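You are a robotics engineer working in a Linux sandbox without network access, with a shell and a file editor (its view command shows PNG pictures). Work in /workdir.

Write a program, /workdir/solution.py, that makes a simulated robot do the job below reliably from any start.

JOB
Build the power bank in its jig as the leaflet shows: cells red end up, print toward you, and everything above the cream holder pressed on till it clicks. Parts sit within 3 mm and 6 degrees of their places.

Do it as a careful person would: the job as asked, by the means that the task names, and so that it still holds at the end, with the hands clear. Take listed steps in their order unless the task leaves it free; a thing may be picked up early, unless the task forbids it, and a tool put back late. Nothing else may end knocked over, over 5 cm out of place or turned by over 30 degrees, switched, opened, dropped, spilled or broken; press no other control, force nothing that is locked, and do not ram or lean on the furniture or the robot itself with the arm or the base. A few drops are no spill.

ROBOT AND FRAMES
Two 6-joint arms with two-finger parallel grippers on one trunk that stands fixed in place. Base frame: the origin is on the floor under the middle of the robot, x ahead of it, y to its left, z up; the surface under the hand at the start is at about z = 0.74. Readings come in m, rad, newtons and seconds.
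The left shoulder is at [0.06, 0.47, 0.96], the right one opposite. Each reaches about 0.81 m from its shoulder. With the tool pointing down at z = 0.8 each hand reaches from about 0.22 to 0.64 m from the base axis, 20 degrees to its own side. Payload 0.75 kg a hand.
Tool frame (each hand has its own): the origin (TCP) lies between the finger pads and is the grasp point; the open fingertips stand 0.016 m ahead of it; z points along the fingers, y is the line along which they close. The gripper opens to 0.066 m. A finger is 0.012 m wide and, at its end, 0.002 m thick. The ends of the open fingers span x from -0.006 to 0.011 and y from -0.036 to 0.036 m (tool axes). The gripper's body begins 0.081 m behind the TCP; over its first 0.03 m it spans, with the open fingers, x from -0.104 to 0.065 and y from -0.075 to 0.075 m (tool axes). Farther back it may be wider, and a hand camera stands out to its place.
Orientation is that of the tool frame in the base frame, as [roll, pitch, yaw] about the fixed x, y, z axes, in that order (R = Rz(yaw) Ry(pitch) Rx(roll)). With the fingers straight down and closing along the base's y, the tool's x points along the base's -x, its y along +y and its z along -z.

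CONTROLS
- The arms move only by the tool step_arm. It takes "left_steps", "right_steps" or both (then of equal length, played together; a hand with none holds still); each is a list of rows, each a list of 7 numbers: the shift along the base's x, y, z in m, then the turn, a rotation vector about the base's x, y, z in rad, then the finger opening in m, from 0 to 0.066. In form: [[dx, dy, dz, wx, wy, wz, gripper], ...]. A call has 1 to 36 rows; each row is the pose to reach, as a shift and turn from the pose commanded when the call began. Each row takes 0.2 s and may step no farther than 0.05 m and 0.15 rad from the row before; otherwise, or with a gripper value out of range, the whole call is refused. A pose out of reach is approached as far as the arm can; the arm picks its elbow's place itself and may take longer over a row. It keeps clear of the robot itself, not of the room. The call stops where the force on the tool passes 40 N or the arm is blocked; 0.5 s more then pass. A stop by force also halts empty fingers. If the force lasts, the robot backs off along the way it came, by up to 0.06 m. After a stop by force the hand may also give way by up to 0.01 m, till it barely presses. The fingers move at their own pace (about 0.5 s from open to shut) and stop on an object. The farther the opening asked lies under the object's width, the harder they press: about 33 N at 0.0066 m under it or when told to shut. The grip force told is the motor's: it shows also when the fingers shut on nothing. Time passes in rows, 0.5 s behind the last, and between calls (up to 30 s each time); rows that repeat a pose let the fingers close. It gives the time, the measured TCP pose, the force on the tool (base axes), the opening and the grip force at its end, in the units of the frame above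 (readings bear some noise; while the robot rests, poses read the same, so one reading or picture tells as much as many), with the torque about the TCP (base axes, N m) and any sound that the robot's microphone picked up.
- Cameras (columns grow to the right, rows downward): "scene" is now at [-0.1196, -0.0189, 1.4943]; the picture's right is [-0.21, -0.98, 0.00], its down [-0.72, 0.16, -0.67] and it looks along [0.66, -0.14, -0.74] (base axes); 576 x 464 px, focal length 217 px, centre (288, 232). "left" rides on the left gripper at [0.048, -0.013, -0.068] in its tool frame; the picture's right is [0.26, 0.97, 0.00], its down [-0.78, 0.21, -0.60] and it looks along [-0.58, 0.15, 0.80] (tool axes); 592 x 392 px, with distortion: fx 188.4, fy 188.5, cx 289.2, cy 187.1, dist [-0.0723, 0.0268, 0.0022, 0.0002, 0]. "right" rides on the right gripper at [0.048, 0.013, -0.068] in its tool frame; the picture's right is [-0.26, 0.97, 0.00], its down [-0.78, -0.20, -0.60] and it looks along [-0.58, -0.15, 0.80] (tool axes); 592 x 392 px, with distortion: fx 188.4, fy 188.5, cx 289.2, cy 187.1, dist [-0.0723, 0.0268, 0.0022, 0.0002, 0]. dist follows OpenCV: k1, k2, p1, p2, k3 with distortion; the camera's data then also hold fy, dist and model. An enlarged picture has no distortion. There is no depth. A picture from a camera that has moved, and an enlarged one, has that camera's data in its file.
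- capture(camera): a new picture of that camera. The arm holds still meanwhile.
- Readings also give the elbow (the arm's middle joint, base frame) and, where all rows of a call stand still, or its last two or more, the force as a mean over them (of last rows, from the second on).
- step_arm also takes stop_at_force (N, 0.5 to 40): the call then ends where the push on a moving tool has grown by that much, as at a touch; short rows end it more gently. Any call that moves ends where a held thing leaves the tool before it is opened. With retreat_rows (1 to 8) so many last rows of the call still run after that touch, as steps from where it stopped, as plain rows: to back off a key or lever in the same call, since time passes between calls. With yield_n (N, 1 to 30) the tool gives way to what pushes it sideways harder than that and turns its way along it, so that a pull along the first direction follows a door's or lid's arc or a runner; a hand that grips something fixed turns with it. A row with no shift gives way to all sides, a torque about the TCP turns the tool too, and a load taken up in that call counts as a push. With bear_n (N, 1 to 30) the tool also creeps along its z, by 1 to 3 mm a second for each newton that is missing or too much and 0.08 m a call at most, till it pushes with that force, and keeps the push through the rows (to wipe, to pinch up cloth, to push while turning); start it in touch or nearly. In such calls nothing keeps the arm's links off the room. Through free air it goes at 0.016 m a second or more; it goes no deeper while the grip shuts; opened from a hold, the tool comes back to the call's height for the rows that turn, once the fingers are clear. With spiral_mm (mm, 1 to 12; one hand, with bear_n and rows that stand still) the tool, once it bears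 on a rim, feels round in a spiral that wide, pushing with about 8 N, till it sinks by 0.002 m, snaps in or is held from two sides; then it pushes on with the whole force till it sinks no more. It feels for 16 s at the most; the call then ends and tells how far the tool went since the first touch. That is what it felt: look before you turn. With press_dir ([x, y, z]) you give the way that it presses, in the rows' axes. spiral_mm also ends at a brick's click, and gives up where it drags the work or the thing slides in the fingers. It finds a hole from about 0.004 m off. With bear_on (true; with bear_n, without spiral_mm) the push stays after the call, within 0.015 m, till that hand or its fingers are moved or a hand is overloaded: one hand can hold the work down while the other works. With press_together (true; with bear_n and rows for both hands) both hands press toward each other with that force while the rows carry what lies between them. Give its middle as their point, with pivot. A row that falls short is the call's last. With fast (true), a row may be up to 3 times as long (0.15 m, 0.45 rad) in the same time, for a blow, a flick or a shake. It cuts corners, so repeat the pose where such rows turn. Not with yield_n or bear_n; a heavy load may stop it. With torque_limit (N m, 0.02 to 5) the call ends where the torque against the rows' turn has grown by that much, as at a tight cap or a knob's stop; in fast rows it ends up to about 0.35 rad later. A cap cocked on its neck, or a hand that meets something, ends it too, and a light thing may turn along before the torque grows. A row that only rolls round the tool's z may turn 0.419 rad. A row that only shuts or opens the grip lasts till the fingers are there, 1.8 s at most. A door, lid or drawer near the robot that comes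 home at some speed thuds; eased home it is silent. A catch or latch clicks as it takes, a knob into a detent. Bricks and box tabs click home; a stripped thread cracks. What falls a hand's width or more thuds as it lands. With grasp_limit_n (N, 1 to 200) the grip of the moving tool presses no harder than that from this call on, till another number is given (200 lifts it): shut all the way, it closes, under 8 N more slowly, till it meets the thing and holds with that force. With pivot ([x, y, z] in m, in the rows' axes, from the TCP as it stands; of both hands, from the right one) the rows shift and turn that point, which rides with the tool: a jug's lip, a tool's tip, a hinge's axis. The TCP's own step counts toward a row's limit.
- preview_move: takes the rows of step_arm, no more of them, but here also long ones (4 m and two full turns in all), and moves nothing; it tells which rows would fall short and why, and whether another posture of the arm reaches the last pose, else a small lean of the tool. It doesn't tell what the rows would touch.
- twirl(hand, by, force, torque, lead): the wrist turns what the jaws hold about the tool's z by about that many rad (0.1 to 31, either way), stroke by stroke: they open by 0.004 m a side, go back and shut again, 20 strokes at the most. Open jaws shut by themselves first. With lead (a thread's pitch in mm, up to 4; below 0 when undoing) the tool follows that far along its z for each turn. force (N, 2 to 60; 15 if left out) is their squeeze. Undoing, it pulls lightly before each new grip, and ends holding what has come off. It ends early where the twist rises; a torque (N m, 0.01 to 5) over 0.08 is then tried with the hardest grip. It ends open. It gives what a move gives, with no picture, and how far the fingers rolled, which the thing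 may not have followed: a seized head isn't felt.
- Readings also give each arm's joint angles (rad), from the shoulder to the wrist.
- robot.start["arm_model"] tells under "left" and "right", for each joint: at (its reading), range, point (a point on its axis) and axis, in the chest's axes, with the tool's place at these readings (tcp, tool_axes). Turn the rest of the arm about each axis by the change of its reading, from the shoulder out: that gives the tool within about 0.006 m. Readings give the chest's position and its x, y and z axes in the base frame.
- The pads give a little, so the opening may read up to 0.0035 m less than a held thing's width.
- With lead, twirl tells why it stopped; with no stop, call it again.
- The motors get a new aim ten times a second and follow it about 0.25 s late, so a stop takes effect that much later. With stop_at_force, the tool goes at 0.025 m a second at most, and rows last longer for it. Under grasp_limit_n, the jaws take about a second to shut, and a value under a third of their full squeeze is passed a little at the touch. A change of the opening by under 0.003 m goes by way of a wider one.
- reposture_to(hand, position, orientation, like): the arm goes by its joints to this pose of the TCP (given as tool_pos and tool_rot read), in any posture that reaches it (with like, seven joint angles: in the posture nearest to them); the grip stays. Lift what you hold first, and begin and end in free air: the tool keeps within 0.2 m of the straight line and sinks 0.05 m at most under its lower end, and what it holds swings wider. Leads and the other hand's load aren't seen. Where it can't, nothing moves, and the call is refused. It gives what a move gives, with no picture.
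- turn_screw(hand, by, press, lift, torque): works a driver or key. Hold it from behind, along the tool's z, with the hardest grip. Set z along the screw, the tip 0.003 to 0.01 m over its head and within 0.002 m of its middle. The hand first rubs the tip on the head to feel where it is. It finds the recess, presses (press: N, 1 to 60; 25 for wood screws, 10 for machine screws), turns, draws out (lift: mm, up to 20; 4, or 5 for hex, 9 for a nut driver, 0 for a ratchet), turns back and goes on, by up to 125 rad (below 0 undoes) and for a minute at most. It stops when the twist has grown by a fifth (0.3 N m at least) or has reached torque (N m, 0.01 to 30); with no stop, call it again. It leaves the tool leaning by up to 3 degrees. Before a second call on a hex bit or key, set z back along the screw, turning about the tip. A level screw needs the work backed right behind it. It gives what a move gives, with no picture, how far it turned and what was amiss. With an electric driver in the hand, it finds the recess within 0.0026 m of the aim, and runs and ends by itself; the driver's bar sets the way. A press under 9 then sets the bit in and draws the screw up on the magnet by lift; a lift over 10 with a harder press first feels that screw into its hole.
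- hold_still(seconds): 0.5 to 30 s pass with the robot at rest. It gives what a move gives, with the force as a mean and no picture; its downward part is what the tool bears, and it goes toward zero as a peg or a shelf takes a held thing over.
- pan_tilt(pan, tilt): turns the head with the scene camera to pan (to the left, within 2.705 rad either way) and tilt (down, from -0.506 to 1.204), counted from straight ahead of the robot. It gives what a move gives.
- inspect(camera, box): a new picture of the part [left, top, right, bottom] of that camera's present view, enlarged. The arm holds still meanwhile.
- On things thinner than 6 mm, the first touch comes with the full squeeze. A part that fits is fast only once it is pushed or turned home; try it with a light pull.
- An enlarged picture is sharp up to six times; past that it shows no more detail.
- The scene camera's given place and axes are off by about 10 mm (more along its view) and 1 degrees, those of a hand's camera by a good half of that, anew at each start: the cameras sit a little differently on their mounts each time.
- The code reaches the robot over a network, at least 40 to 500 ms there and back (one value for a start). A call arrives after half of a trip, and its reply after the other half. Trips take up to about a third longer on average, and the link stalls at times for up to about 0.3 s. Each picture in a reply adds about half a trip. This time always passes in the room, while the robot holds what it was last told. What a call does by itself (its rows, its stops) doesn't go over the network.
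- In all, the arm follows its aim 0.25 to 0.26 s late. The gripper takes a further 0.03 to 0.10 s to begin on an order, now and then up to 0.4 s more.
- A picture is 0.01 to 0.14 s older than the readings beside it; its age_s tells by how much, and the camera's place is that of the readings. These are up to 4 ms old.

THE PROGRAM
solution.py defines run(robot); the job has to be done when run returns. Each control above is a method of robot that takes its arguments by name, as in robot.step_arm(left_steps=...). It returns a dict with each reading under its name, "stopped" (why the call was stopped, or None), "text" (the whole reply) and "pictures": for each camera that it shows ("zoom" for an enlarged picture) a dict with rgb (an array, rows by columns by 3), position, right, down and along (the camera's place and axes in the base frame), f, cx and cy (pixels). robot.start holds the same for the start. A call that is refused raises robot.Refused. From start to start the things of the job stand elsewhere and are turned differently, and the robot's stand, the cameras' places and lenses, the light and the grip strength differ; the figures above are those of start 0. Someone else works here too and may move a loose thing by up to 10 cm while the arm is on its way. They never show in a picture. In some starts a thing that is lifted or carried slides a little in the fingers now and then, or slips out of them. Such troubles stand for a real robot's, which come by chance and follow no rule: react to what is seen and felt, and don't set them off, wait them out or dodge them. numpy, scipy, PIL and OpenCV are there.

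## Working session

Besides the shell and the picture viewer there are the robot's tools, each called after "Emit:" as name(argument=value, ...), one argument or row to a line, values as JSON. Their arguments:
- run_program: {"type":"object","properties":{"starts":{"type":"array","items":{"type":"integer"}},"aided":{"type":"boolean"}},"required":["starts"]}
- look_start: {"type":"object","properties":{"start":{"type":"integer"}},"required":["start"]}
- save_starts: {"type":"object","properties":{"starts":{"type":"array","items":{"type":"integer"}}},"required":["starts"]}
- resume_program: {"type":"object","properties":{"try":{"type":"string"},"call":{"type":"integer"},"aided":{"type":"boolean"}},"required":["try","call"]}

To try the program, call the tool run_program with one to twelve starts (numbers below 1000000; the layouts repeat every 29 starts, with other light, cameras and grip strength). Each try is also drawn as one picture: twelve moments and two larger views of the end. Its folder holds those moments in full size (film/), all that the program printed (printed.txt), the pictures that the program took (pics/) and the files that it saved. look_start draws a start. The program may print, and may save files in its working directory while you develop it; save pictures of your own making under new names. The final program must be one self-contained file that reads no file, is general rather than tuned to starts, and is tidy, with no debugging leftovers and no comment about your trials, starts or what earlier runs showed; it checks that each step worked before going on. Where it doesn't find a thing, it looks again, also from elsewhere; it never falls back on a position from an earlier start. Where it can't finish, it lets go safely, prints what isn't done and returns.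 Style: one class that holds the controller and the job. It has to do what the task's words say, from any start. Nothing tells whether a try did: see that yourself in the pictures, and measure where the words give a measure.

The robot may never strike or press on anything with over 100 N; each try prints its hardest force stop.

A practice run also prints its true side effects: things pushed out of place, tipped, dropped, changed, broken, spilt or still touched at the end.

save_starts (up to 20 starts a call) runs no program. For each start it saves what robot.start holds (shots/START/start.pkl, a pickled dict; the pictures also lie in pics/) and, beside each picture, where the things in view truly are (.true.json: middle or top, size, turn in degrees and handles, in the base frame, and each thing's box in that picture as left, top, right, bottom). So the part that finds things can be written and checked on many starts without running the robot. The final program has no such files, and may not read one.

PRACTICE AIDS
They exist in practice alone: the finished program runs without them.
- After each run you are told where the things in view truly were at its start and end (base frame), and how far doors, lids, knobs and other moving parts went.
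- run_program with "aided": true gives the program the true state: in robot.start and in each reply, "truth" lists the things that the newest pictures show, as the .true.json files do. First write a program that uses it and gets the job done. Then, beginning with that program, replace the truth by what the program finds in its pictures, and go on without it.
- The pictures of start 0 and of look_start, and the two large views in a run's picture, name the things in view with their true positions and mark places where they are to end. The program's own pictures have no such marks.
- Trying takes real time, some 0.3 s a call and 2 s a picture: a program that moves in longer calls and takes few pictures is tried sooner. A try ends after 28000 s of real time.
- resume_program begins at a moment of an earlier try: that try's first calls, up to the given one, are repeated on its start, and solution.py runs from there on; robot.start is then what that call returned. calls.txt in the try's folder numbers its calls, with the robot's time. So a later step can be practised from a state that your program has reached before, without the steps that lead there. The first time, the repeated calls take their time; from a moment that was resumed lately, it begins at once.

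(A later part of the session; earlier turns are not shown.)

```bash
cd /workdir/src; cat g_plan.py j_job.py
```

```text
    # ------------------------------------------------------------ planning grasps
    # A part gets from grasp to grasp by being set down on the table or by being handed over.
    # Costs stand for risk; they are infinite for what can't be done.

    def reach_costs(self, arm, *tools):
        """The cost of passing through these tool poses, for both wrist postures."""
        joints = self.postures(arm, np.array(tools))
        room = np.where(np.abs(np.diff(joints, axis=0)).max((0, -1)) < 0.9, self.freedom(arm, joints).min(0), 0)
        return np.where(room > 0.1, (0.3 / np.maximum(room, 0.1)) ** 2, np.inf)

    def pick_costs(self, arm, tools, widths, room, solids):
        """The cost of coming to these tool poses and of lifting from them, and the opening to come with."""
        back = tools @ pose(at=-RUN_IN * Z)
        costs = self.reach_costs(arm, back, tools, shifted(tools, LIFT * Z)).min(-1)
        ok = np.flatnonzero(np.isfinite(costs) & (carry(tools, PALM_SHAPE.corners.reshape(-1, 3))[..., 2].min(1) > TABLE))
        run_in = np.minimum(*[hand_gaps(tools[ok] @ pose(at=-by * Z), widths[ok] + 2 * SPARES[1], solids) for by in (0.015, RUN_IN)])
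        ok, run_in = ok[run_in > -MM], run_in[run_in > -MM]
        openings = np.minimum(widths[ok] + 2 * SPARES[:, None], WIDEST)
        risks = np.array([gap_cost(np.minimum(hand_gaps(tools[ok], opening, solids), run_in)) + gap_cost(own[ok]) for opening, own in zip(openings, room)])
        total, best = np.full(len(tools), np.inf), widths.copy()
        total[ok], best[ok] = costs[ok] + risks.min(0), openings[risks.argmin(0), np.arange(len(ok))]
        return total, best

    def pick_table(self, arm, part, poses, solids):
        """pick_costs for the part at each of these poses, each of its like turns and each grasp."""
        tools = (poses[:, None] @ part.turns)[:, :, None] @ part.grasps
        repeats = len(poses) * len(part.turns)
        costs, openings = self.pick_costs(arm, tools.reshape(-1, 4, 4), np.tile(part.widths, repeats), np.tile(part.room, repeats), solids)
        return costs.reshape(tools.shape[:3]), openings.reshape(tools.shape[:3])

    @staticmethod
    def slope(arm, part):
        """The turn that makes the far corner of the part's foot its lowest."""
        return np.cross(Z, np.r_[part.slopes * np.sign(-arm.base[:2, 3]), 0])

    def seat_costs(self, arm, part, seat, grasps, widths, solids):
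        """The poses in which the part may enter its seat (turned alike, leaning), and their cost with each grasp."""
        goals = (seat @ LEANS[:, None] @ part.turns).reshape(-1, 4, 4)
        tools = (goals[:, None] @ grasps).reshape(-1, 4, 4)
        sloping = (nudged(goals, np.r_[(part.entries[0] + HOVER / 2) * Z, self.slope(arm, part)])[:, None] @ grasps).reshape(-1, 4, 4)
        costs = 3 * self.reach_costs(arm, shifted(tools, part.release.mean() * Z), sloping, shifted(sloping, -HOVER * Z)).min(-1)
        ok = np.flatnonzero(np.isfinite(costs))
        openings, high = np.tile(widths, len(goals))[ok] + 2 * SPARES[0], shifted(tools[ok], part.release[1] * Z)
        costs[ok] += gap_cost(np.minimum(*[hand_gaps(high @ pose(at=-by * Z), openings, solids) for by in (0, 0.012)]))
        costs[ok] += 0.15 * gap_cost(np.maximum(hand_gaps(tools[ok], openings, solids), 0)) + 1.5 * (1 - tools[ok, 2, 0])
        return goals, costs.reshape(len(goals), -1) + 40 * np.abs(goals[:, 1:2, 2])

    @staticmethod
    def pass_costs(part, grasps, widths, taken):
        """The cost of handing the part from these grasps to the part's grasp number taken, for each like turn."""
        tools = (inverse(part.turns @ part.grasps[taken])[:, None] @ grasps).reshape(-1, 4, 4)
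        ok = np.flatnonzero(tools[:, 2, 2] < 0.35)
        taker = placed((fingers_shape(part.widths[taken] + 2 * SPARES[1]), EYE), (fingers_shape(part.widths[taken]), EYE), (PALM_SHAPE, EYE), (WRIST_SHAPE, EYE))
        costs = np.full(len(tools), np.inf)
        costs[ok] = 3 + 2 * gap_cost(np.minimum(*[hand_gaps(tools[ok], np.tile(widths, len(part.turns))[ok] + by, taker) for by in (0, 2 * SPARES[0])]) - MM)
        costs[ok] += 1 + tools[ok, 2, 2]
        return costs.reshape(len(part.turns), -1)

    def free_spot(self, part, arm=None):
        """A place on the table as far as may be from all things: between the arms, or out of the way before one of them."""
        spots = np.array([(x, y, 0) for x in np.arange(-0.12, 0.121, 0.02) for y in np.arange(-0.35, -0.245, 0.02)])
        spots[:, 0] += 0.3 * self.midline + 0.7 * arm.base[0, 3] if arm else self.midline
        things = np.array([carry(m, body.middle) for body, m in self.lying()] + [Z + Y])
        sizes = np.array([body.size.max() / 2 for body, _ in self.lying()] + [0])
        clear = (np.linalg.norm(spots[:, None, :2] - things[:, :2], axis=2) - sizes).min(1) - part.size.max() / 2
        reach = np.max([np.linalg.norm(spots[:, :2] - each.base[:2, 3], axis=1) for each in ([arm] if arm else self.arms)], 0)
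        return spots[np.argmax(np.minimum(clear, 0.04) + 0.3 * np.minimum(clear, 0.14) - 0.5 * np.abs(reach - np.clip(reach, 0.32, 0.53)) - 0.1 * np.abs(spots[:, 1] + 0.3))]

    @staticmethod
    def resting_places(part, spot, attitudes=None):
        """The part's poses on the table at a spot, in its safe attitudes unless others are given."""
        places = part.rests if attitudes is None else attitudes
        at = spot - carry(places, part.middle)
        at[:, 2] = TABLE - carry(places, part.points)[..., 2].min(1)
        return shifted(places, at)

    def rest_costs(self, arm, places, solids):
        """The poses from which the held thing may be let go onto these places, and their costs."""
        goals = (places[:, None] @ arm.held.part.turns).reshape(-1, 4, 4)
        tips = FINGER_SKIN[:, :3] + arm.grip_width / 2 * Y
        drops = np.maximum(TABLE - carry(goals @ arm.grasp, np.vstack([tips, tips * [1, -1, 1]]))[..., 2].min(1), 0)
        goals, n = shifted(goals, np.outer(drops, Z)), len(goals)
        costs = self.pick_costs(arm, shifted(goals @ arm.grasp, MM * Z), np.full(n, arm.grip_width), np.tile(SPARES[:, None], n), solids)[0]
        return goals, costs + 2 * drops / MM

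    def chart(self, thing, seat):
        """For each hand and grasp, what it still costs to get the thing to the seat."""
        part, solids = thing.part, self.obstacles(thing)
        places = self.resting_places(part, self.free_spot(part))
        rest = np.array([self.pick_table(arm, part, places, solids)[0].min(1) for arm in self.arms])
        values = np.array([self.seat_costs(arm, part, seat, part.grasps, part.widths, solids)[1].min(0) for arm in self.arms]) + part.costs
        for _ in range(3):
            from_rest = 3 + (rest + values[:, None]).min((0, 2))
            better = (rest + from_rest[:, None]).min(1)
            for giver in (0, 1):
                for taken in cheapest(values[1 - giver]):
                    if taken not in part.passes:
                        part.passes[taken] = self.pass_costs(part, part.grasps, part.widths, taken).min(0)
                    better[giver] = np.minimum(better[giver], part.passes[taken] + values[1 - giver, taken])
            values = np.minimum(values, better + part.costs)
        return Record(seat=seat, solids=solids, values=values, places=places, from_rest=3 + (rest + values[:, None]).min((0, 2)))

    def eased_costs(self, arm, thing, grasps, rise, twist, lean):
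        """pick_costs for a hand that is raised, and turned so that its fingers turn the thing as they close; with its poses."""
        part, tools, solids = thing.part, shifted(thing.pose @ grasps, rise * Z), self.obstacles(thing)
        widths, room = np.tile(part.widths, len(part.turns)), np.tile(part.room, len(part.turns))
        pivots, swings = pose(at=carry(tools, PAD)), pose(turn(twist * Z + lean * np.cross(tools[:, :3, 1], Z)))
        swings = pivots @ swings @ inverse(pivots)
        if twist or lean:
            widths = widths / np.cos(twist + lean) + 0.012 * np.tan(abs(twist + lean))
            costs, openings = self.pick_costs(arm, swings @ tools, widths, np.tile(SPARES[:, None], len(tools)), self.obstacles())
            costs += 12 * (widths > 0.5 * part.size.max()) * bool(twist)
            for i in np.flatnonzero(np.isfinite(costs)):
                costs[i] += gap_cost(distances(carry(swings[i] @ thing.pose, part.points) + 4 * MM * Z, solids).min())
        else:
            costs, openings = self.pick_costs(arm, tools, widths, room, solids)
        costs[(np.abs(tools[:, 2, 1]) > 0.3) & bool(rise or twist or lean)] = np.inf
        return costs, openings, inverse(thing.pose) @ tools, inverse(thing.pose) @ swings @ tools

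    def best_pick(self, thing, values):
        """The cheapest way to take up a thing that lies somewhere, given what each hand and grasp still cost after it."""
        part, best = thing.part, Record(cost=np.inf)
        grasps = (part.turns[:, None] @ part.grasps).reshape(-1, 4, 4)
        for rise, twist, lean, cost in EASINGS:
            for arm, value in zip(self.arms, values):
                if best.cost > value.min() + cost + 1 and not (twist and part.turns is ROUND):
                    costs, openings, held, aims = self.eased_costs(arm, thing, grasps, rise, twist, lean)
                    costs += cost + np.tile(value, len(part.turns)) + self.random.uniform(0, thing.mishaps, costs.shape)
                    i = costs.argmin()
                    if costs[i] < best.cost:
                        best = Record(cost=costs[i], arm=arm, grasp=held[i], aim=aims[i], width=part.widths[i % len(part.widths)], opening=openings[i])
        return best

    def best_rake(self, thing):
        """The hand and the first and last tool poses of a stroke in which the shut fingertips draw a thing nearer."""
        part, solids, best = thing.part, self.obstacles(thing), Record(cost=np.inf)
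        points = carry(thing.pose, part.points)
        along, tilt, way, roll, length = np.mgrid[-0.4:0.41:0.2, 25:56:5, -30:31:15, 0:181:180, 0.03:0.091:0.02].reshape(5, -1)
        for arm in self.arms:
            hooks = carry(thing.pose, part.middle + np.outer(along, X) * part.size[0] * (part.size[0] > 0.05))
            way_out = np.arctan2(*(hooks - arm.base[:3, 3]).T[1::-1]) + way * DEG
            ahead = turn(np.outer(way_out, Z))[..., 0]
            starts = hooks + 0.02 * ahead
            ends = starts - (length[:, None] + 0.01) * ahead
            starts[:, 2] = ends[:, 2] = points[:, 2].min() + 4 * MM
            first, last = (fingertip_poses(spots, way_out, tilt * DEG, roll * DEG)[0] for spots in (starts, ends))
            costs = self.reach_costs(arm, shifted(first, 0.025 * Z), first, last).min(-1) + 0.1 * tilt + 0.02 * np.abs(way) - 100 * length - 5 * np.abs(along)
            for i in cheapest(costs, 200):
                gap = hand_gaps(shifted(first[i], np.linspace(0, ends[i] - starts[i], 6)), 0, solids).min()
                follow = np.exp(-np.linalg.norm(points - hooks[i], axis=1) ** 2 / 0.06 ** 2)[:, None] * length[i] * -ahead[i]
                costs[i] += gap_cost(gap) + gap_cost(min(distances(points + share * follow + 4 * MM * Z, solids).min() for share in (0.5, 1)))
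                if costs[i] < best.cost:
                    best = Record(cost=costs[i], arm=arm, first=first[i], last=last[i])
        return best

    def best_move(self, arm, chart):
        """What best to do next with the thing that the arm holds: seat it, set it down or hand it over."""
        part, grasp, width = arm.held.part, arm.grasp[None], np.array([arm.grip_width])
        goals, costs = self.seat_costs(arm, part, chart.seat, grasp, width, chart.solids)
        options = [Record(cost=costs.min(), action="seat", goal=goals[costs.argmin()])]
        goals, costs = self.rest_costs(arm, chart.places, chart.solids)
        costs += chart.from_rest.repeat(len(part.turns))
        options.append(Record(cost=costs.min(), action="rest", goal=goals[costs.argmin()]))
        values = chart.values[int(arm is self.arms[0])]
        for taken in cheapest(values, 60):
            costs = self.pass_costs(part, grasp, width, taken)[:, 0] + values[taken] + self.random.uniform(0, arm.held.mishaps)
            taking = part.turns[costs.argmin()] @ part.grasps[taken]
            options.append(Record(cost=costs.min(), action="pass", grasp=taking, aim=taking, width=part.widths[taken],
                                  opening=min(part.widths[taken] + 2 * SPARES[1], WIDEST)))
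        for option in sorted(options, key=lambda option: option.cost)[:12]:
            if option.action == "pass":
                option.goal = self.meeting(arm, option.grasp)
            if np.isfinite(option.cost) and option.goal is not None:
                return option
        raise Snag("there is no way on with the %s" % part.name)

    def meeting(self, giver, grasp):
        """A pose of the held thing, low over the table, at which both hands can hold it; None if there is none."""
        part, taker, solids = giver.held.part, self.other(giver), self.obstacles()
        poses = pose(Rotation.random(6000, rng=self.random).as_matrix())
        spots = self.free_spot(part) + self.random.uniform([-0.02, -0.03, 0.05], [0.02, 0.03, 0.24], (len(poses), 3))
        poses, costs = shifted(poses, spots - carry(poses, part.middle)), 12 * spots[:, 2]
        for arm, g in ((giver, giver.grasp), (taker, grasp)):
            tools = poses @ g
            joints = np.nan_to_num(self.postures(arm, tools))
            costs += (self.reach_costs(arm, tools, tools @ pose(at=-RUN_IN * Z)) + 0.08 * np.abs(joints - arm.joints).sum(-1)).min(-1)
            costs += 2 * np.maximum(tools[:, 2, 2], 0) + np.maximum(tools[:, 0, 2] * arm.signs[0], -0.3)
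            costs[carry(tools, PALM_SHAPE.corners.reshape(-1, 3))[..., 2].min(1) < TABLE + 0.015] = np.inf
        best = poses[cheapest(costs, 250)]
        if len(best):
            gaps = np.min([hand_gaps(best @ g @ pose(at=-by * Z), WIDEST, solids) for g in (giver.grasp, grasp) for by in (0, RUN_IN)]
                          + [distances(carry(best, part.points), solids).min(1)], 0)
            return next(iter(best[gaps > 0.015]), None)
        return None
    # ------------------------------------------------------------ the job

    def secure(self, arm, thing, seat):
        """Makes sure that a thing lies in its seat, and presses it home."""
        part, height = thing.part, self.inspect_seat(arm, thing, seat)
        for boldness in BOLDNESS:
            for point in part.presses:
                if not self.clicked(thing) and (height > PROUD or part.clicks and not self.popped):
                    self.press(arm, thing, point, boldness)
                    height = self.inspect_seat(arm, thing, seat)
        if height > PROUD + 0.5 * MM and not self.clicked(thing):
            raise Snag("the %s does not go home" % part.name)
        thing.pose, thing.seated = self.seat_near(thing, seat), True
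        self.built.append(thing)

    def mend(self, boldness=1.0):
        """Presses on the seated parts, the latest first, till those that came loose have clicked again."""
        for thing in self.built[::-1]:
            for point in thing.part.presses:
                if self.owed and thing.part.clicks:
                    with suppress(Snag):
                        self.press(self.nearer, thing, point, boldness)

    def choose(self, part, seat):
        """The loose part that is best to take next, looked at from near by; first any that went astray on the stack."""
        scene = self.survey(part)
        things = self.loose(part)
        if not things:
            raise Snag("no %s is to be seen" % part.name)
        for thing in filter(self.on_stack, things):
            return thing
        if len(things) > 1:
            chart = self.chart(things[0], seat)
            things.sort(key=lambda thing: self.best_pick(thing, chart.values).cost + 2 * thing.mishaps)
        self.examine(things[0], scene)
        return things[0]

    def mount(self, part, seat):
        """Finds a part, brings it to its seat and makes it fast there."""
        thing = self.choose(part, seat)
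        try:
            arm, goal = self.fetch(thing, seat)
        finally:
            thing.mishaps += 1
        self.insert(arm, goal, seat)
        self.secure(arm, thing, seat)
        self.mend()

    def free_hands(self):
        """Sets down what a hand still holds."""
        for arm in sorted(self.arms, key=lambda arm: arm.held is not None):
            for _ in range(3):
                try:
                    self.rise(arm, 0.02)
                    if arm.held:
                        self.rest(arm)
                    self.park(arm)
                    break
                except Snag as snag:
                    print("Snag: %s." % snag)

    def steps(self):
        """The parts and their seats in the leaflet's order; of the cells, those far from the nearer arm come first."""
        cells = sorted(CELL.seats, key=lambda seat: -np.linalg.norm(seat[:3, 3] - self.nearer.home[:3, 3]))
        return [(part, seat) for part in PARTS for seat in (cells if part is CELL else part.seats)]

    def step(self, part, seat):
        self.popped, self.owed = self.owed, self.owed + part.clicks
        for arm in self.arms:
            arm.declined = arm.declined[:0]
        for _ in range(TRIES):
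            try:
                self.mount(part, seat)
                return True
            except Snag as snag:
                print("Snag: %s." % snag)
                self.free_hands()
            finally:
                for arm in self.arms:
                    arm.base = arm.home
        return False
```

```bash
cd /workdir/src; cat h_handle.py
```

```text
    # ------------------------------------------------------------ handling parts

    def come_to(self, arm, *tools):
        """Travels to the first of some tool poses, in the posture that serves best for all of them."""
        joints = self.postures(arm, tools[0])
        costs = self.reach_costs(arm, *tools) + 0.1 * np.nan_to_num(np.abs(joints - arm.joints).sum(1))
        if not np.isfinite(costs.min()):
            raise Snag("out of the %s arm's reach" % arm.name)
        self.travel(arm, joints[costs.argmin()])

    def clear_above(self, arm, tool, joints, least=0.0):
        """The lowest pose straight over a tool pose at which the hand and its load are clear of all things."""
        tools = shifted(tool, np.outer(np.arange(least, 0.125, 0.005), Z))
        joints = self.posture_near(arm, tools, joints)
        reached = np.minimum.accumulate(leeway(joints)) > 0.05
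        return tools[np.where(reached, np.minimum(self.arm_gaps(arm, np.nan_to_num(joints), self.obstacles()), 0.018), -1).argmax()]

    def come_over(self, arm, *tools):
        """Like come_to, but the last stretch between other things leads straight down."""
        above = self.clear_above(arm, tools[0], self.postures(arm, tools[0])[self.reach_costs(arm, *tools).argmin()])
        self.come_to(arm, above, *tools)
        if above[2, 3] > tools[0][2, 3]:
            self.glide(arm, tools[0], 6 * MM)

    def rise(self, arm, least):
        self.glide(arm, self.clear_above(arm, self.tool(arm), arm.joints, least))

    def find_in_hand(self, arm, swing=np.zeros(3)):
        """Measures how the held thing sits between the fingers, which may have failed to swing it round."""
        thing, tool = arm.held, self.tool(arm)
        cover = turned(spread([1.5 * MM, 0.4 * MM, 1.5 * MM], [0.05, 0.06, 0.03]), tool[:3, :3]) + spread(0.01 * np.linalg.norm(swing), 0)
        cover[3:, 3:] += 0.5 * np.outer(swing, swing)
        pic = self.look_at(arm, thing)
        found = track(thing.part.shape, thing.pose, pic, about(cover, thing.pose, carry(tool, PAD)), ASTRAY)
        self.trace("in hand", found, thing.pose, tool)  #D
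        if found.match > 0.4:
            self.put(thing, found.pose)
            self.face(thing, pic)

    def grasp(self, arm, thing, pick, doubt):
        """Comes up to a thing, takes aim by the hand's camera and closes the fingers on it."""
        body, back = thing.part.shape, pose(at=-RUN_IN * Z)
        grasp, width, opening = pick.aim, pick.width, pick.opening
        self.grip(arm, opening)
        self.come_to(arm, thing.pose @ grasp @ back, thing.pose @ grasp, shifted(thing.pose @ grasp, LIFT * Z))
        anchor, cover = thing.pose, about(doubt, thing.pose, carry(thing.pose, thing.part.middle))
        found = track(body, anchor, self.look_at(arm, thing), cover, SLID)
        self.trace("far", found, anchor)  #D
        if found.match < 0.5:
            if self.on_stack(thing):
                self.forget(thing)
            raise Snag("the %s is not where it was" % thing.part.name)
        self.put(thing, found.pose)
        near = pose(at=-0.016 * Z)
        self.glide(arm, thing.pose @ grasp @ near)
        found = locate(body, thing.pose, self.look_at(arm, thing), found.cover + spread(0.3 * MM, 0.005))
        self.trace("near", found, thing.pose)  #D
        self.put(thing, found.pose)
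        self.settle(arm, thing.pose @ grasp @ near, 1.8 * MM, tries=2)
        self.glide(arm, thing.pose @ grasp, 4 * MM)
        self.settle(arm, thing.pose @ grasp, 1.4 * MM)
        self.trace("at", None, thing.pose @ grasp, self.tool(arm))  #D
        self.grip(arm, 0)
        print("   opening %.1f for %.1f" % (arm.opening / MM, width / MM))  #D
        if not width - max(4.5 * MM, 0.1 * width) < arm.opening < max(width + 2.5 * MM, opening - 2 * SPARES[2]):
            self.relax(arm)
            self.let_go(arm, opening)
            raise Snag("the fingers missed the %s" % thing.part.name)
        tool, aimed = self.tool(arm), thing.pose @ grasp
        centred = shifted(aimed @ inverse(pick.grasp), tool[:3, 1] * (tool[:3, 1] @ (tool[:3, 3] - aimed[:3, 3])))
        arm.held, arm.grasp, arm.grip_width = thing, inverse(centred) @ tool, width

    def let_go(self, arm, opening, away=RUN_IN):
        """Opens the fingers and draws them back."""
        tool, arm.held = self.tool(arm), None
        self.grip(arm, opening)
        self.glide(arm, tool @ pose(at=-away * Z))

    def pick_up(self, thing, pick):
        self.park(self.other(pick.arm))
        self.grasp(pick.arm, thing, pick, spread(2.5 * MM, 0.04))
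        self.rise(pick.arm, LIFT)
        self.find_in_hand(pick.arm, thing.pose[:3, :3] @ offset(pick.aim, pick.grasp)[3:])

    def set_down(self, arm, goal):
        thing, tool = arm.held, goal @ arm.grasp
        self.come_to(arm, shifted(tool, 0.025 * Z), tool)
        self.glide(arm, shifted(tool, 5 * MM * Z))
        self.settle(arm, shifted(tool, 5 * MM * Z), 2.5 * MM, tries=2)
        self.glide(arm, shifted(tool, -3 * MM * Z), 2 * MM, learn=False)
        self.trace("down", None, goal, thing.pose)  #D
        at = shifted(goal, (thing.pose[:3, 3] - goal[:3, 3]) * [1, 1, 0])
        self.let_go(arm, arm.grip_width + 2 * SPARES[2])
        thing.pose = at

    def rest(self, arm, aside=False):
        """Sets the held thing down in the safest way that there is."""
        part, solids = arm.held.part, self.obstacles()
        for attitudes in (part.rests, part.attitudes):
            for spot in (self.free_spot(part, each) for each in ((arm, None) if aside else (None, arm))):
                goals, costs = self.rest_costs(arm, self.resting_places(part, spot, attitudes), solids)
                if np.isfinite(costs.min()):
                    return self.set_down(arm, goals[costs.argmin()])
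        raise Snag("there is no place to set down the %s" % part.name)

    def rake(self, thing, stroke):
        """Draws a thing nearer with the shut fingertips."""
        arm = stroke.arm
        self.park(self.other(arm))
        self.grip(arm, 0)
        self.come_over(arm, shifted(stroke.first, 0.025 * Z), stroke.first)
        found = locate(thing.part.shape, thing.pose, self.look_at(arm, thing), spread(2.5 * MM, 0.03))
        step = carry(found.pose, thing.part.middle) - carry(thing.pose, thing.part.middle)
        self.trace("rake", found, thing.pose)  #D
        self.forget(thing)
        self.glide(arm, shifted(stroke.first, step), 4 * MM)
        self.settle(arm, shifted(stroke.first, step), 1.5 * MM)
        self.glide(arm, shifted(stroke.last, step), 4 * MM, learn=False)
        self.glide(arm, shifted(self.tool(arm), 0.04 * Z))

    def make_way(self, thing, seat, cost):
        """Sets aside a loose thing that makes another one hard to take or to seat; tells whether there was one."""
        ends = np.array([thing.pose[:3, 3], seat[:3, 3]])
        reaches = [(np.linalg.norm(each.pose[:3, 3] - ends, axis=1).min() - 2 * each.part.size.max(), each) for each in self.loose() if each is not thing]
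        for _, blocker in sorted((pair for pair in reaches if pair[0] < 0.04), key=lambda pair: pair[0])[:4]:
            self.forget(blocker)
            eased = self.best_pick(thing, self.chart(thing, seat).values).cost
            self.things.append(blocker)
            if eased < cost - 10:
                part, solids = blocker.part, self.obstacles(blocker)
                values = [self.pick_table(arm, part, self.resting_places(part, self.free_spot(part, arm)), solids)[0].min((0, 1)) for arm in self.arms]
                pick = self.best_pick(blocker, values + part.costs)
                print("  blocker", part.name, "%.1f -> %.1f, %.1f" % (cost, eased, pick.cost))  #D
                if pick.cost < cost - eased:
                    self.pick_up(blocker, pick)
                    self.rest(pick.arm, aside=True)
                    return True
        return False

    def hand_over(self, giver, pick):
        thing, taker = giver.held, self.other(giver)
        tool = pick.goal @ giver.grasp
        self.come_to(giver, tool, tool @ pose(at=-RUN_IN * Z))
        self.relax(giver)
        self.find_in_hand(giver)
        self.grasp(taker, thing, pick, spread(2.5 * MM, 0.03))
        giver.held = None
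        self.let_go(giver, giver.grip_width + 2 * SPARES[1], 0.06)
        self.find_in_hand(taker)
        self.park(giver)

    def fetch(self, thing, seat):
        """Gets a thing into a hand in such a way that it can be seated; tells the hand and the pose to aim for."""
        chart = self.chart(thing, seat)
        print("  chart", chart.values.min(1).round(1))  #D
        for _ in range(8):
            arm = next((arm for arm in self.arms if arm.held), None)
            if arm is None:
                pick = self.best_pick(thing, chart.values)
                print("  pick", round(pick.cost, 1), *([pick.arm.name, carry(pick.grasp, PAD) * 1e3, pick.width] if pick.cost < 1e9 else []))  #D
                if pick.cost > AWKWARD and self.make_way(thing, seat, pick.cost):
                    chart = self.chart(thing, seat)
                    continue
                stroke = self.best_rake(thing) if pick.cost > chart.values.min() + AWKWARD else Record(cost=np.inf)
                if stroke.cost < pick.cost - AWKWARD:
                    self.rake(thing, stroke)
                    raise Snag("the %s lay too far off and has been drawn nearer" % thing.part.name)
                if not np.isfinite(pick.cost):
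                    raise Snag("there is no way to take the %s" % thing.part.name)
                self.pick_up(thing, pick)
                continue
            move = self.best_move(arm, chart)
            print("  move", arm.name, move.action, round(move.cost, 1))  #D
            if move.action == "seat":
                return arm, move.goal
            if move.action == "rest":
                self.set_down(arm, move.goal)
            else:
                self.hand_over(arm, move)
        raise Snag("the %s does not get into a fit grasp" % thing.part.name)

    # ------------------------------------------------------------ seating parts

    def stack(self, but=None):
        return joined((BASE, EYE), *[(thing.part.shape, thing.pose) for thing in self.things if thing.seated and thing is not but])

    def on_stack(self, thing):
        """Whether a thing lies on what is in the jig."""
        free = all(thing is not arm.held for arm in self.arms)
        return free and (np.abs(carry(thing.pose, thing.part.middle)[:2]) < BASE.size[:2] / 2 + 5 * MM).all()

    def watch(self, arm, target):
        """Sets a free hand's camera to look at a place on the jig from the side."""
        solids = self.obstacles(arm=arm)
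        joints = np.vstack([self.vantages(arm, target, distance, (55 * DEG, 75 * DEG)) for distance in (0.17, 0.21, 0.26)])
        eyes = (self.tool(arm, joints) @ arm.eye)[:, :3, 3]
        upright = (self.tool(arm, joints) @ arm.eye)[:, 2, 1]
        costs = 20 * np.linalg.norm(eyes - target, axis=1) + 0.15 * np.abs(joints - arm.joints).sum(1) + upright + 2 * unit(eyes - target)[:, 0] * -arm.signs[0]
        joints = joints[np.argsort(costs)[:80]]
        free = self.arm_gaps(arm, joints, solids) > 0.014
        if free.any():
            self.travel(arm, joints[free.argmax()])
            self.relax(arm)

    def register(self, arm, thing, seat):
        """A picture of a thing at its seat, by which the arm's frame is also set right against the stack."""
        frame = np.vstack([carry(seat, thing.part.points), seat[:3, 3] + 0.035 * np.array([X, -X, Y, -Y])])
        pic = self.look_at(arm, thing, frame)
        hiders, pic.blockers = pic.blockers, placed(*pic.hands, (thing.part.shape, thing.pose)).planes
        cover = about(spread(1.2 * MM, 0.005), EYE, seat[:3, 3])
        found = track(self.stack(thing), EYE, pic, cover, (2 * MM, 0.04))
        self.trace("stack " + arm.name, found, EYE, None, seat[:3, 3])  #D
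        if found.match > 0.4 and found.seen > 40:
            arm.base, pic.pose, cover = inverse(found.pose) @ arm.base, inverse(found.pose) @ pic.pose, found.cover
            if arm.held:
                thing.pose = inverse(found.pose) @ thing.pose
        pic.blockers, pic.cover = hiders, cover + about(spread(0.1 * MM, 0.001), EYE, seat[:3, 3])
        return pic

    def measure(self, arms, thing, seat, cover, *doubts):
        """Measures a thing against the stack with the hands' cameras; tells how well the best picture matches."""
        best = 0
        for arm in arms:
            pic = self.register(arm, thing, seat)
            found = track(thing.part.shape, thing.pose, pic, cover, *doubts)
            self.trace("  thing", found, thing.pose)  #D
            best = max(best, found.match)
            if found.match > 0.45:
                self.put(thing, found.pose)
                cover = found.cover
        return best

    @staticmethod
    def bearings(arm):
        """The level directions outward from an arm to the jig, and across."""
        outward = unit(-arm.base[:3, 3] * [1, 1, 0])
        return np.array([outward, np.cross(Z, outward)])

    def tool_over(self, arm, goal, height, aside=(0, 0), sloping=1.0):
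        """The tool's pose that has the held thing so high over its goal, and aside along the arm's bearings."""
        return nudged(goal, np.r_[aside @ self.bearings(arm) + height * Z, sloping * self.slope(arm, arm.held.part)]) @ arm.grasp

    def foot(self, arm, goal):
        """How far aside of its goal and how high over it the held thing is."""
        step = arm.held.pose[:3, 3] - goal[:3, 3]
        return self.bearings(arm) @ step, step[2]

    def clicked(self, thing):
        return thing.part.clicks and not self.owed

    def slide(self, arm, goal, entry, floor, aside):
        """Lands the held thing short of an opening, far corner first, and slides it outward till it drops in.

        Tells whether it went in, and the places that it swept."""
        thing, part = arm.held, arm.held.part
        ready = self.tool_over(arm, goal, entry + 5 * MM, aside - [part.short, 0])
        self.glide(arm, ready, 4 * MM)
        miss = self.settle(arm, ready, [0.8 * MM, 0.8 * MM, 3 * MM], inverse(arm.grasp)[:3, 3], 3, thing.part.size.max())
        before = self.foot(arm, goal)
        tools = [self.tool_over(arm, goal, entry - down * MM, [aside[0] - short * part.short, before[0][1]], sloping) for down, short, sloping in STROKE]
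        reply = self.follow(arm, self.posture_near(arm, np.array(tools), arm.joints), learn=False)
        at, height = self.foot(arm, goal)
        print("   peck", self.robot.n, (aside * 1e3).round(1), round(miss, 1), (np.r_[before] * 1e3).round(1), (np.r_[at, height] * 1e3).round(1), (offset(goal, thing.pose)[3:] * 1e3).round(), reply[arm.name + "_force"])  #D
        if floor < height < entry - 2.5 * MM and not self.clicked(thing):
            reply = self.glide(arm, self.tool_over(arm, goal, floor or -1.5 * MM, at / 2, 0), 2.5 * MM, learn=False)
            height = self.foot(arm, goal)[1]
            print("   sunk", (np.r_[self.foot(arm, goal)] * 1e3).round(1), (offset(goal, arm.held.pose)[3:] * 1e3).round(), reply[arm.name + "_force"])  #D
        if self.clicked(thing) or height < min(max(floor + 4 * MM, entry - 7 * MM), max(entry - 2.5 * MM, floor)):
            return True, None
        self.glide(arm, self.tool_over(arm, goal, entry + 9 * MM, at), 5 * MM, learn=False)
        return False, np.linspace(before[0], at, 7)

    def jab(self, arm, goal, entry, floor, aside):
        """Lands the held thing right on a tight opening and bears down on it.

        It may stick there however little it went in, so it is not lifted again; this tells the same as slide."""
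        thing, foot = arm.held, inverse(arm.grasp)[:3, 3]
        self.alight(arm, self.tool_over(arm, goal, entry, aside), foot, 0.45 * MM, thing.part.size.max())
        self.bear_down(arm, foot, bearable(thing.part, goal[:3, 3]), lambda _: self.clicked(thing) or self.foot(arm, goal)[1] < floor)
        print("   jab", self.robot.n, (np.r_[self.foot(arm, goal)] * 1e3).round(1), (offset(goal, thing.pose)[3:] * 1e3).round())  #D
        return True, None

    def enter(self, arm, goal, seat, entry, floor):
        """Leads the held thing past a rim and down to a height, trying the likeliest places first."""
        thing, tight = arm.held, arm.held.part is PLUG
        spots = np.mgrid[-4:4.1:0.25, -3:3.1:0.25].reshape(2, -1).T * MM
        chances = 1 / (1 + np.square(spots / MM).sum(1)) ** 2
        viewers = [arm]
        for attempt in range(12):
            if attempt == (0 if tight else 3):
                self.watch(self.other(arm), seat[:3, 3] + (entry + 0.01) * Z)
                viewers.append(self.other(arm))
            if attempt in (0, 1, 3, 6, 9):
                self.measure(viewers, thing, seat, about(spread(0.8 * MM, 0.015), thing.pose, carry(self.tool(arm), PAD)), SLID)
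            entered, tried = (self.jab if tight else self.slide)(arm, goal, entry, floor, spots[chances.argmax()])
            if entered:
                return
            chances *= 1 - 0.7 * np.exp(-np.square((spots - tried[:, None]) / (0.8 * MM)).sum(2).min(0))
        raise Snag("the %s does not enter its seat" % thing.part.name)

    def insert(self, arm, goal, seat):
        """Leads the held thing into its seat as far as there is room for the fingers, and lets it go."""
        part, opening = arm.held.part, arm.grip_width + 2 * SPARES[0]
        heights = np.linspace(*part.release, 9)
        gaps = hand_gaps(np.array([self.tool_over(arm, goal, height, sloping=0) for height in heights]), opening, self.obstacles())
        lowest = heights[np.argmax(gaps > min(0.5 * MM, gaps.max() - 0.1 * MM))]
        print("   lowest", lowest, (gaps * 1e3).round(1))  #D
        self.come_over(arm, self.tool_over(arm, goal, part.entries[0] + HOVER), self.tool_over(arm, goal, part.release.mean(), sloping=0))
        for entry, floor in zip(part.entries, [*part.entries[1:] + HOVER, lowest]):
            self.enter(arm, goal, seat, entry, floor)
        self.let_go(arm, arm.opening + 3.3 * MM if gaps.max() < MM else opening, 0.03)

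    def press(self, arm, thing, point, boldness):
        """Presses on a point of a thing with the shut fingertips till no click is owed, unless the point is covered."""
        part, point = thing.part, carry(thing.pose, point)
        tilt, way, roll = np.mgrid[25:66:8, -40:41:10, 0:360:90].reshape(3, -1) * DEG
        tools, tips = fingertip_poses(point, way + np.arctan2(*(point - arm.base[:3, 3])[1::-1]), tilt, roll)
        costs = self.reach_costs(arm, shifted(tools, 0.015 * Z), shifted(tools, -4 * MM * Z)).min(-1) + 0.3 * (1 - np.cos(roll))
        costs += gap_cost(hand_gaps(shifted(tools, 4 * MM * Z), 0, self.obstacles(arm=arm))) + 2 * np.abs(tilt - (0 if part is LID else self.press_tilt))
        if np.isfinite(costs.min()):
            tool, tip = tools[costs.argmin()], tips[costs.argmin()]
            self.rise(arm, 0.015)
            self.grip(arm, 0)
            self.come_to(arm, shifted(tool, 0.015 * Z), tool)
            self.register(arm, thing, thing.pose)
            print("   press", part.name, (point * 1e3).round(), "tilt %.0f roll %.0f" % (tilt[costs.argmin()] / DEG, roll[costs.argmin()] / DEG))  #D
            self.alight(arm, tool, tip, 0.8 * MM)
            self.bear_down(arm, tip, boldness * bearable(part, point), lambda share: share > part.firm and not self.owed)
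            self.dip(arm, -0.02)

    @staticmethod
    def seat_near(thing, seat):
        """The seat, turned as the thing is."""
        like = seat @ thing.part.turns
        return like[np.linalg.norm(offset(like, thing.pose)[:, 3:], axis=1).argmin()]

    def inspect_seat(self, arm, thing, seat):
        """Makes sure that a thing that was let go lies in its seat, and tells how high over it."""
        part, seat = thing.part, self.seat_near(thing, seat)
        thing.pose, best = shifted(seat, np.clip(thing.pose[2, 3] - seat[2, 3], 0, 0.006) / 2 * Z * (not self.clicked(thing))), 0
        for viewer in (arm, self.other(arm)):
            if viewer is not arm:
                self.watch(viewer, carry(seat, part.middle))
            match = self.measure((viewer,), thing, seat, spread([0.7 * MM, 0.7 * MM, 3 * MM], 0.03), *(() if self.clicked(thing) else (SLID, ASTRAY)))
            step, best = offset(seat, thing.pose), max(best, match)
            print("   seated %.2f" % match, (step * 1e3).round(1))  #D
            near = np.linalg.norm(step[:2]) < 2.5 * MM and step[2] < part.deepest and np.linalg.norm(step[3:5]) < 10 * DEG
            if match > 0.45 and near or self.clicked(thing):
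                return step[2]
        if best < 0.45:
            self.forget(thing)
        raise Snag("the %s is not in its seat" % part.name)
```

```bash
cd /workdir/src; cat i_survey.py; cat build.py; cat ../dev/x10.py ../dev/go.sh ../dev/rec.py
```

```text
    # ------------------------------------------------------------ finding the parts

    def balance(self, pic):
        """Learns a camera's colour cast from the mat in a picture."""
        points = np.insert(np.mgrid[-0.39:0.39:0.01, -0.2:0.1:0.01].reshape(2, -1).T, 2, 0, axis=1)
        pixels = project(pic, points)[0]
        seen = in_view(pic, pixels)
        seen[seen] = ~hidden(points[seen], pic.pose[:3, 3], np.vstack([pic.blockers, placed((FIXTURES, EYE)).planes]))
        if seen.any():
            self.mat_colours[pic.name] = np.vstack([self.mat_colours.get(pic.name, np.zeros((0, 3))), lookup(pic.smooth, pixels[seen])])

    def explain(self, pic, but=None):
        """Tells a picture what is known to be in it, but for one thing."""
        known = self.lying(but) + [(BASE, EYE)]
        pic.gain = np.float32(MAT_COLOUR / np.median(self.mat_colours.get(pic.name, [MAT_COLOUR]), axis=0))
        pic.blockers = placed(*pic.hands, *known, (FIXTURES, EYE), (PLATFORM, self.room)).planes
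        pic.cover = about(spread(1.5 * MM, 0.003), EYE, -0.1 * Y)
        pic.expected[:] = 0
        expect(pic, MAT, EYE)
        pic.expected |= np.uint16(2) * (cv2.erode(pic.expected, np.ones((13, 13))) == 0)
        for body, m in known + [(FIXTURES, EYE)]:
            expect(pic, body, m)
        for body, m in pic.hands + [(WALLS, EYE), (PLATFORM, self.room)]:
            expect(pic, body, m, True)
        return pic

    def overview(self):
        """Pictures of the whole table from the scene camera."""
        for arm in self.arms:
            self.park(arm)
        return [self.look(None, box_corners((self.midline + x, -0.13, 0.01), (0.2, 0.27, 0.02))) for x in (-0.34, 0, 0.34)]

    def peer(self, points, facing=Z, but=None, sights=None):
        """A near picture of some points, if may be from the side that they face, by a hand that stays high over the table."""
        middle, options = points.mean(0), []
        hiders, solids = placed(*self.lying(but), (BASE, EYE), (PLATFORM, self.room)).planes, self.obstacles()
        nearest = max(0.19, 1.1 * np.ptp(points, axis=0).max())
        for arm in self.arms:
            joints = np.vstack([self.vantages(arm, middle, nearest + more, (0, 65 * DEG), 700) for more in (0, 0.04, 0.09, 0.16)])
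            tools = self.tool(arm, joints)
            eyes = (tools @ arm.eye)[:, :3, 3]
            costs = 12 * np.linalg.norm(eyes - middle, axis=1) - 5 * unit(eyes - middle) @ facing + 0.2 * np.abs(joints - arm.joints).sum(1)
            best = cheapest(np.where(carry(tools, SKIN[::4, :3])[..., 2].min(1) > 0.105, costs, np.inf), 60)
            best = best[self.arm_gaps(arm, joints[best], solids) > 0.015] if len(best) else best
            options += [(costs[i] + 6 * hidden(points if sights is None else sights, eyes[i], hiders).mean(), arm, joints[i]) for i in best]
        if not options:
            raise Snag("no camera gets near enough")
        _, arm, joints = min(options, key=lambda option: option[0])
        self.park(self.other(arm))
        self.travel(arm, joints)
        return self.look(arm, points)

    def loose(self, part=None):
        return [thing for thing in self.things if not thing.seated and part in (None, thing.part)]

    def missing(self):
        return [part for part in PARTS if sum(thing.part is part for thing in self.things) < len(part.seats)]

    def forget(self, thing):
        self.things = [each for each in self.things if each is not thing]
        self.last_seen[thing.part.name] = thing.pose[:3, 3]

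    def recognise(self, pics, more=()):
        """Looks in some pictures for the missing parts, with more pictures to bear them out.

        It adds those that it is sure of to the things, and tells the doubtful ones, the likeliest first."""
        grids, doubts, views = [], [], [self.explain(pic) for pic in (*pics, *more)]
        for pic in pics:
            pixels = np.moveaxis(np.mgrid[1:pic.size[1] - 1:2, 1:pic.size[0] - 1:2][::-1], 0, -1).astype(float)
            spots = ray_to_level(pic, pixels, 0.01)
            near = ((spots[..., :2] > AREA[0]) & (spots[..., :2] < AREA[1])).all(-1)
            grids.append(Record(pic=pic, pixels=pixels, spots=spots, near=near, like=likeness(pic.smooth[1:-1:2, 1:-1:2] * pic.gain)))
        for colour in ("slate", "cream", "teal", "red", "green", "black", "orange", "white"):
            kinds, tried = [part for part in PARTS if part.colour == colour], []
            size = min(part.size.max() for part in kinds)
            least = np.inf if len(kinds) > 1 else 1.25
            while len(tried) < 3 + 4 * (least == np.inf) and any(part.colour == colour for part in self.missing()):
                strength, first, pixel, spot = max((blob(grid, colour, size, tried) for grid in grids), key=lambda seed: seed[0])
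                if strength < 0.07:
                    break
                seeing = [first] + [pic for pic in views if pic is not first and in_view(pic, project(pic, spot)[0], -20)][:2]
                found = max((identify(part, seeing, pixel) for part in kinds), key=lambda each: each.score)
                print("    ", first.name, colour, "%.2f" % strength, (spot * 1e3).round(), "%.2f" % found.score, found.part.name if found.score else "")  #D
                if found.score < least:
                    tried.append(spot)
                    doubts.append(found)
                    continue
                self.things.append(found)
                for pic in views:
                    expect(pic, found.part.shape, found.pose)
                    pic.blockers = np.vstack([pic.blockers, placed((found.part.shape, found.pose)).planes])
        return sorted((doubt for doubt in doubts if doubt.score > 0.5), key=lambda doubt: -doubt.score)

    def scrutinise(self, guess, scene):
        """What a guess turns out to be from near by, and the picture that shows it."""
        part, middle = guess.part, carry(guess.pose, guess.part.middle)
        pic = self.peer(box_corners(middle, part.size.max() / 2 + np.array([0.02, 0.02, 0])), unit(Z - 0.5 * unit(middle * [1, 1, 0] + 0.6 * Y)), guess)
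        views = [self.explain(each, guess) for each in [pic] + scene if in_view(each, project(each, middle)[0], 10)][:2]
        options = [identify(kind, views, project(views[0], middle)[0]) for kind in PARTS if kind.colour == part.colour and views]
        return max([judge(part, guess.pose, views, spread(3 * MM, 0.06))] + options, key=lambda each: each.score), pic

    def clear_up(self, doubts, scene):
        """Takes a near look at doubtful things while parts of their colour are missing."""
        for guess in doubts:
            if any(part.colour == guess.part.colour for part in self.missing()) and self.is_vacant(guess):
                found = self.scrutinise(guess, scene)[0]
                print("   doubt", guess.part.name, "%.2f" % guess.score, (guess.pose[:3, 3] * 1e3).round(), found.part.name, "%.2f" % found.score)  #D
                if found.score > (1.1 if found.part.colour == "white" else 0.85) and self.is_vacant(found):
                    self.things.append(found)

    def is_vacant(self, guess):
        """Whether no known thing lies where a guess has its middle."""
        return distances(carry(guess.pose, guess.part.middle), placed(*self.lying())) > 0.3 * min(guess.part.size.min(), 0.02)

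    def check_things(self, pics):
        """Forgets the loose things that the pictures no longer show where they were."""
        for thing in self.loose():
            middle = carry(thing.pose, thing.part.middle)
            views = [self.explain(pic, thing) for pic in pics if in_view(pic, project(pic, middle)[0], 10)][:1]
            check = judge(thing.part, thing.pose, views, spread(MM, 0.02))
            if check.seen > 0.4 and check.score < 0.6 and not self.on_stack(thing):
                print("   gone", thing.part.name, "%.2f" % check.score)  #D
                self.forget(thing)

    def search_for(self, part, scene):
        """Goes over the table with the hands' cameras till a part is found, first where it was lost or may be hidden."""
        spots = np.insert(np.mgrid[-0.52:0.53:0.02, -0.44:0.15:0.02].reshape(2, -1).T, 2, 0.005, axis=1)
        solids = placed(*self.lying(), (BASE, EYE), (FIXTURES, EYE))
        spots = spots[distances(spots, solids) > 2 * MM]
        wanted = 1.0 + 20 * hidden(spots, scene[0].pose[:3, 3], self.explain(scene[0]).blockers)
        wanted *= 1 + 3 * (np.linalg.norm(spots - self.last_seen.get(part.name, Z), axis=1) < 0.13)
        near = np.abs(spots[:, None] - spots).max(2) < 0.105
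        for _ in range(30):
            if self.loose(part) or not wanted.any():
                break
            best = ((near @ wanted) * (wanted > 0)).argmax()
            group = near[best] & (wanted >= wanted[near[best]].max())
            try:
                pic = self.peer(np.vstack([spots[group] + side * 0.02 for side in (-X - Y, X + Y)]), sights=spots[group])
                self.clear_up([guess for guess in self.recognise([pic], scene) if guess.part.colour == part.colour], scene)
                wanted[in_view(pic, project(pic, spots)[0], 10) & ~hidden(spots, pic.pose[:3, 3], pic.blockers) & near[best]] = 0
            except Snag:
                wanted[group] = 0
            wanted[best] = 0
            wanted[group] //= 4

    def survey(self, part):
        """Brings the knowledge of the loose things up to date, and searches hard for a part that is needed now."""
        for looks_left in (2, 1, 0):
            scene = self.overview()
            self.check_things(scene)
            if not looks_left or not self.missing() or len(self.things) >= self.most_found and self.loose(part):
                break
            self.clear_up(self.recognise(scene), scene)
        self.search_for(part, scene)
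        self.most_found = len(self.things)
        return scene

    def examine(self, thing, scene):
        """Makes sure from near by how a thing lies."""
        part, middle = thing.part, carry(thing.pose, thing.part.middle)
        found, pic = self.scrutinise(thing, scene)
        print("   examined", part.name, "%.2f" % found.score, (offset(thing.pose, found.pose) * 1e3).round(1), "tilt %.0f" % (np.arccos(found.pose[2, 2]) / DEG))  #D
        if found.score < 0.75 or found.part is not part:
            self.forget(thing)
            raise Snag("the %s is not where it was" % part.name)
        thing.pose, thing.cover, thing.faced = found.pose, found.cover, False
        self.face(thing, pic)
        if part is SHELL:
            for m in sorted((thing.pose, thing.pose @ HALF_TURN), key=lambda m: m[:3, 1] @ unit(middle - self.arms[int(middle[0] < self.midline)].base[:3, 3]), reverse=True):
                if not thing.faced:
                    with suppress(Snag):
                        self.face(thing, self.explain(self.peer(carry(m, box_corners((0, -0.038, 0.05), (0.04, 0, 0.025))), -m[:3, 1], thing), thing))

    def face(self, thing, pic):
        """Tells a thing's pose from its twin that has the same outline, if the picture shows which is which."""
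        right = faces_right(thing.part, thing.pose, pic) if thing.part.twin is not None and not thing.faced else None
        if right is not None:
            thing.faced = True
            self.put(thing, thing.pose if right else thing.pose @ thing.part.twin)
import sys,glob
def source(extra=()):
    out=''
    for f in sorted(glob.glob('/workdir/src/[a-z]_*.py'))+list(extra):
        t=open(f).read().rstrip('\n')+'\n'
        out+=('' if not out else '\n' if t.startswith('    ') else '\n\n')+t
    return out
if __name__=='__main__':
    open('/workdir/solution.py','w').write(source(sys.argv[1:]))
START = int(os.getcwd().split('start')[-1]) if 'start' in os.getcwd() else -1
def exp(job):
    job.press_tilt = (55 if START in HIGH else 0) * DEG
    job.prepare()
    report, failed = [], 0
    for part, seat in job.steps():
        n = job.robot.n
        print('==', part.name, (seat[:3, 3] * 1e3).round(), 'call', n, 'real %.0f' % (time.time() - job.robot.t0), 'owed', job.owed)
        ok = job.step(part, seat)
        report.append('%s%s:%d' % (part.name[:2], '' if ok else '-FAILED', job.robot.n - n))
        failed += not ok
        if failed or job.robot.n > LIMIT: break
    tell(' '.join(report), 'owed', job.owed)
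    for arm in job.arms: job.park(arm)
    job.look(None, box_corners((0, 0, .05), (.08, .05, .06)))
    if failed or not EXTRA: return
    job.mend()
    out = []
    for which, tilt in [(-4, 55), (-4, 0), (-2, 0), (-2, 55)][::1 if START % 2 else -1]:
        if job.owed: break
        thing = job.built[which]
        print('== EXTRA', thing.part.name, tilt, 'call', job.robot.n)
        job.press_tilt, thing.part.firm = tilt * DEG, 1
        job.press(job.nearer, thing, thing.part.presses[0], 1.7)
        thing.part.firm, o = 0, job.owed
        job.mend()
        out.append((thing.part.name, tilt, o, job.owed))
    tell(out)
    for arm in job.arms: job.park(arm)
    job.look(None, box_corners((0, 0, .05), (.08, .05, .06)))
def run(robot): develop(robot, exp)
#!/bin/bash
# go.sh exp.py 'python lines'
cd /workdir/src; echo "$2" > /tmp/params.py; python3 build.py ../dev/rec.py ../dev/hand0.py ../dev/$1 /tmp/params.py; cd ..; python3 -c "import solution"; date
# ---- development recorder (never part of the final file)
import pickle, time, traceback, os, copy
np.set_printoptions(linewidth=220, suppress=True, precision=3)
import builtins
LOG = []
def print(*a, **k):
    with open('log.txt', 'a') as f: builtins.print(*a, **k, file=f)
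def tell(*a):
    print(*a); builtins.print(*a)
KIND = {p.name: p for p in PARTS}
class Recorder:
    def __init__(s, robot):
        s.r = robot; s.start = robot.start; s.Refused = robot.Refused; s.log = []; s.n = 0; s.npic = 0; s.job = None; s.t0 = time.time(); s.views = []
    def __getattr__(s, name):
        def f(**kw):
            try: r = getattr(s.r, name)(**kw)
            except s.Refused as e:
                s.log.append(dict(call=name, kw=kw, n=s.n, refused=str(e))); print('REFUSED', name, str(e)[:40 if name == 'reposture_to' else 200]); raise
            s.n += 1
            e = {k: v for k, v in r.items() if k != 'pictures'}; e.update(call=name, kw=kw, n=s.n); s.log.append(e); s.last = r
            for k in r:
                if 'sound' in k or 'heard' in k: print('  SOUND', s.n, k, r[k])
            if r.get('stopped'): print('  STOPPED', s.n, r['stopped'])
            return r
        return f
def save_view(job, pic, arm):
    n = job.robot.n
    cv2.imwrite('v%04d.png' % n, pic.rgb[..., ::-1])
    job.robot.views.append(dict(n=n, f=pic.f, centre=pic.centre, pose=pic.pose.copy(), blockers=pic.blockers, arm=arm.name if arm else None,
        tools={a.name: job.tool(a) for a in job.arms}, openings={a.name: a.opening for a in job.arms}))
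    pic.n = n
def checkpoint(job, name=None):
    state = {k: v for k, v in job.__dict__.items() if k != 'robot'}
    for t in job.things: t.part = t.part.name
    pickle.dump(state, open('state_%04d.pkl' % job.robot.n, 'wb'))
    for t in job.things: t.part = KIND[t.part]
    if name != 'quiet': print('checkpoint', job.robot.n, name or '', 'real %.0f s' % (time.time() - job.robot.t0))
def restore(job, path):
    job.__dict__.update(pickle.load(open(path, 'rb'))); job.robot.n = int(path[-8:-4])
    for t in job.things: t.part = KIND[t.part]
    job.note(job.robot.start)
class Dev(PowerBankBuilder):
    def trace(self, tag, found, before, frame=None, at=None):
        after = frame if found is None else found.pose
        step = offset(before, after)
        if at is not None:
            step[:3] = carry(after, at) - at
        if found is None:
            step[:3] = carry(after, PAD) - carry(before, PAD)
        elif frame is not None:
            step = (step.reshape(2, 3) @ frame[:3, :3]).ravel()
        print("   %d %s" % (self.robot.n, tag), "" if found is None else "%.2f/%d" % (found.match, found.seen), (step[:3] * 1e3).round(1), (step[3:] * 1e3).round(),
              "" if found is None else "sd %s %s" % ((np.sqrt(np.diag(found.cover))[:3] * 1e3).round(1), (np.sqrt(np.diag(found.cover))[3:] * 1e3).round()))
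    def look(self, arm, points=None):
        pic = super().look(arm, points); save_view(self, pic, arm); checkpoint(self, 'quiet'); return pic
def develop(robot, f, cls=None):
    R = Recorder(robot); job = (cls or Dev)(R)
    try: f(job)
    except Exception as e: tell('EXC', repr(e)[:300], ' <- '.join('%s:%d' % (fr.name, fr.lineno) for fr in traceback.extract_tb(e.__traceback__)[::-1][:8]))
    finally: pickle.dump((R.log, R.views), open('log.pkl', 'wb')); tell('calls', R.n, 'pics', len(R.views), 'real %.0f s' % (time.time() - R.t0), 'cpu %.0f' % time.process_time())
def tl(az, tilt, roll=0):
    """tool rotation: z tilted from straight down toward azimuth az (station frame); roll 0 = camera on the inner side"""
    return turn(Z * az * DEG) @ turn(Y * (180 - tilt) * DEG) @ turn(Z * roll * DEG)
def at_pad(rot, p): return pose(rot, np.array(p) * MM - rot @ PAD)
def goto(job, arm, T):
    S = job.postures(arm, T); S = S[leeway(S) > 0.02]
    if not len(S): raise Snag('no ik %s' % T[:3, 3])
    job.swing(arm, S[np.abs(S - arm.joints).sum(1).argmin()])
def miss(job, arm, T): return ((carry(job.tool(arm), PAD) - carry(T, PAD)) * 1e3).round(2), (offset(T, job.tool(arm))[3:] * 1e3).round(0)
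```

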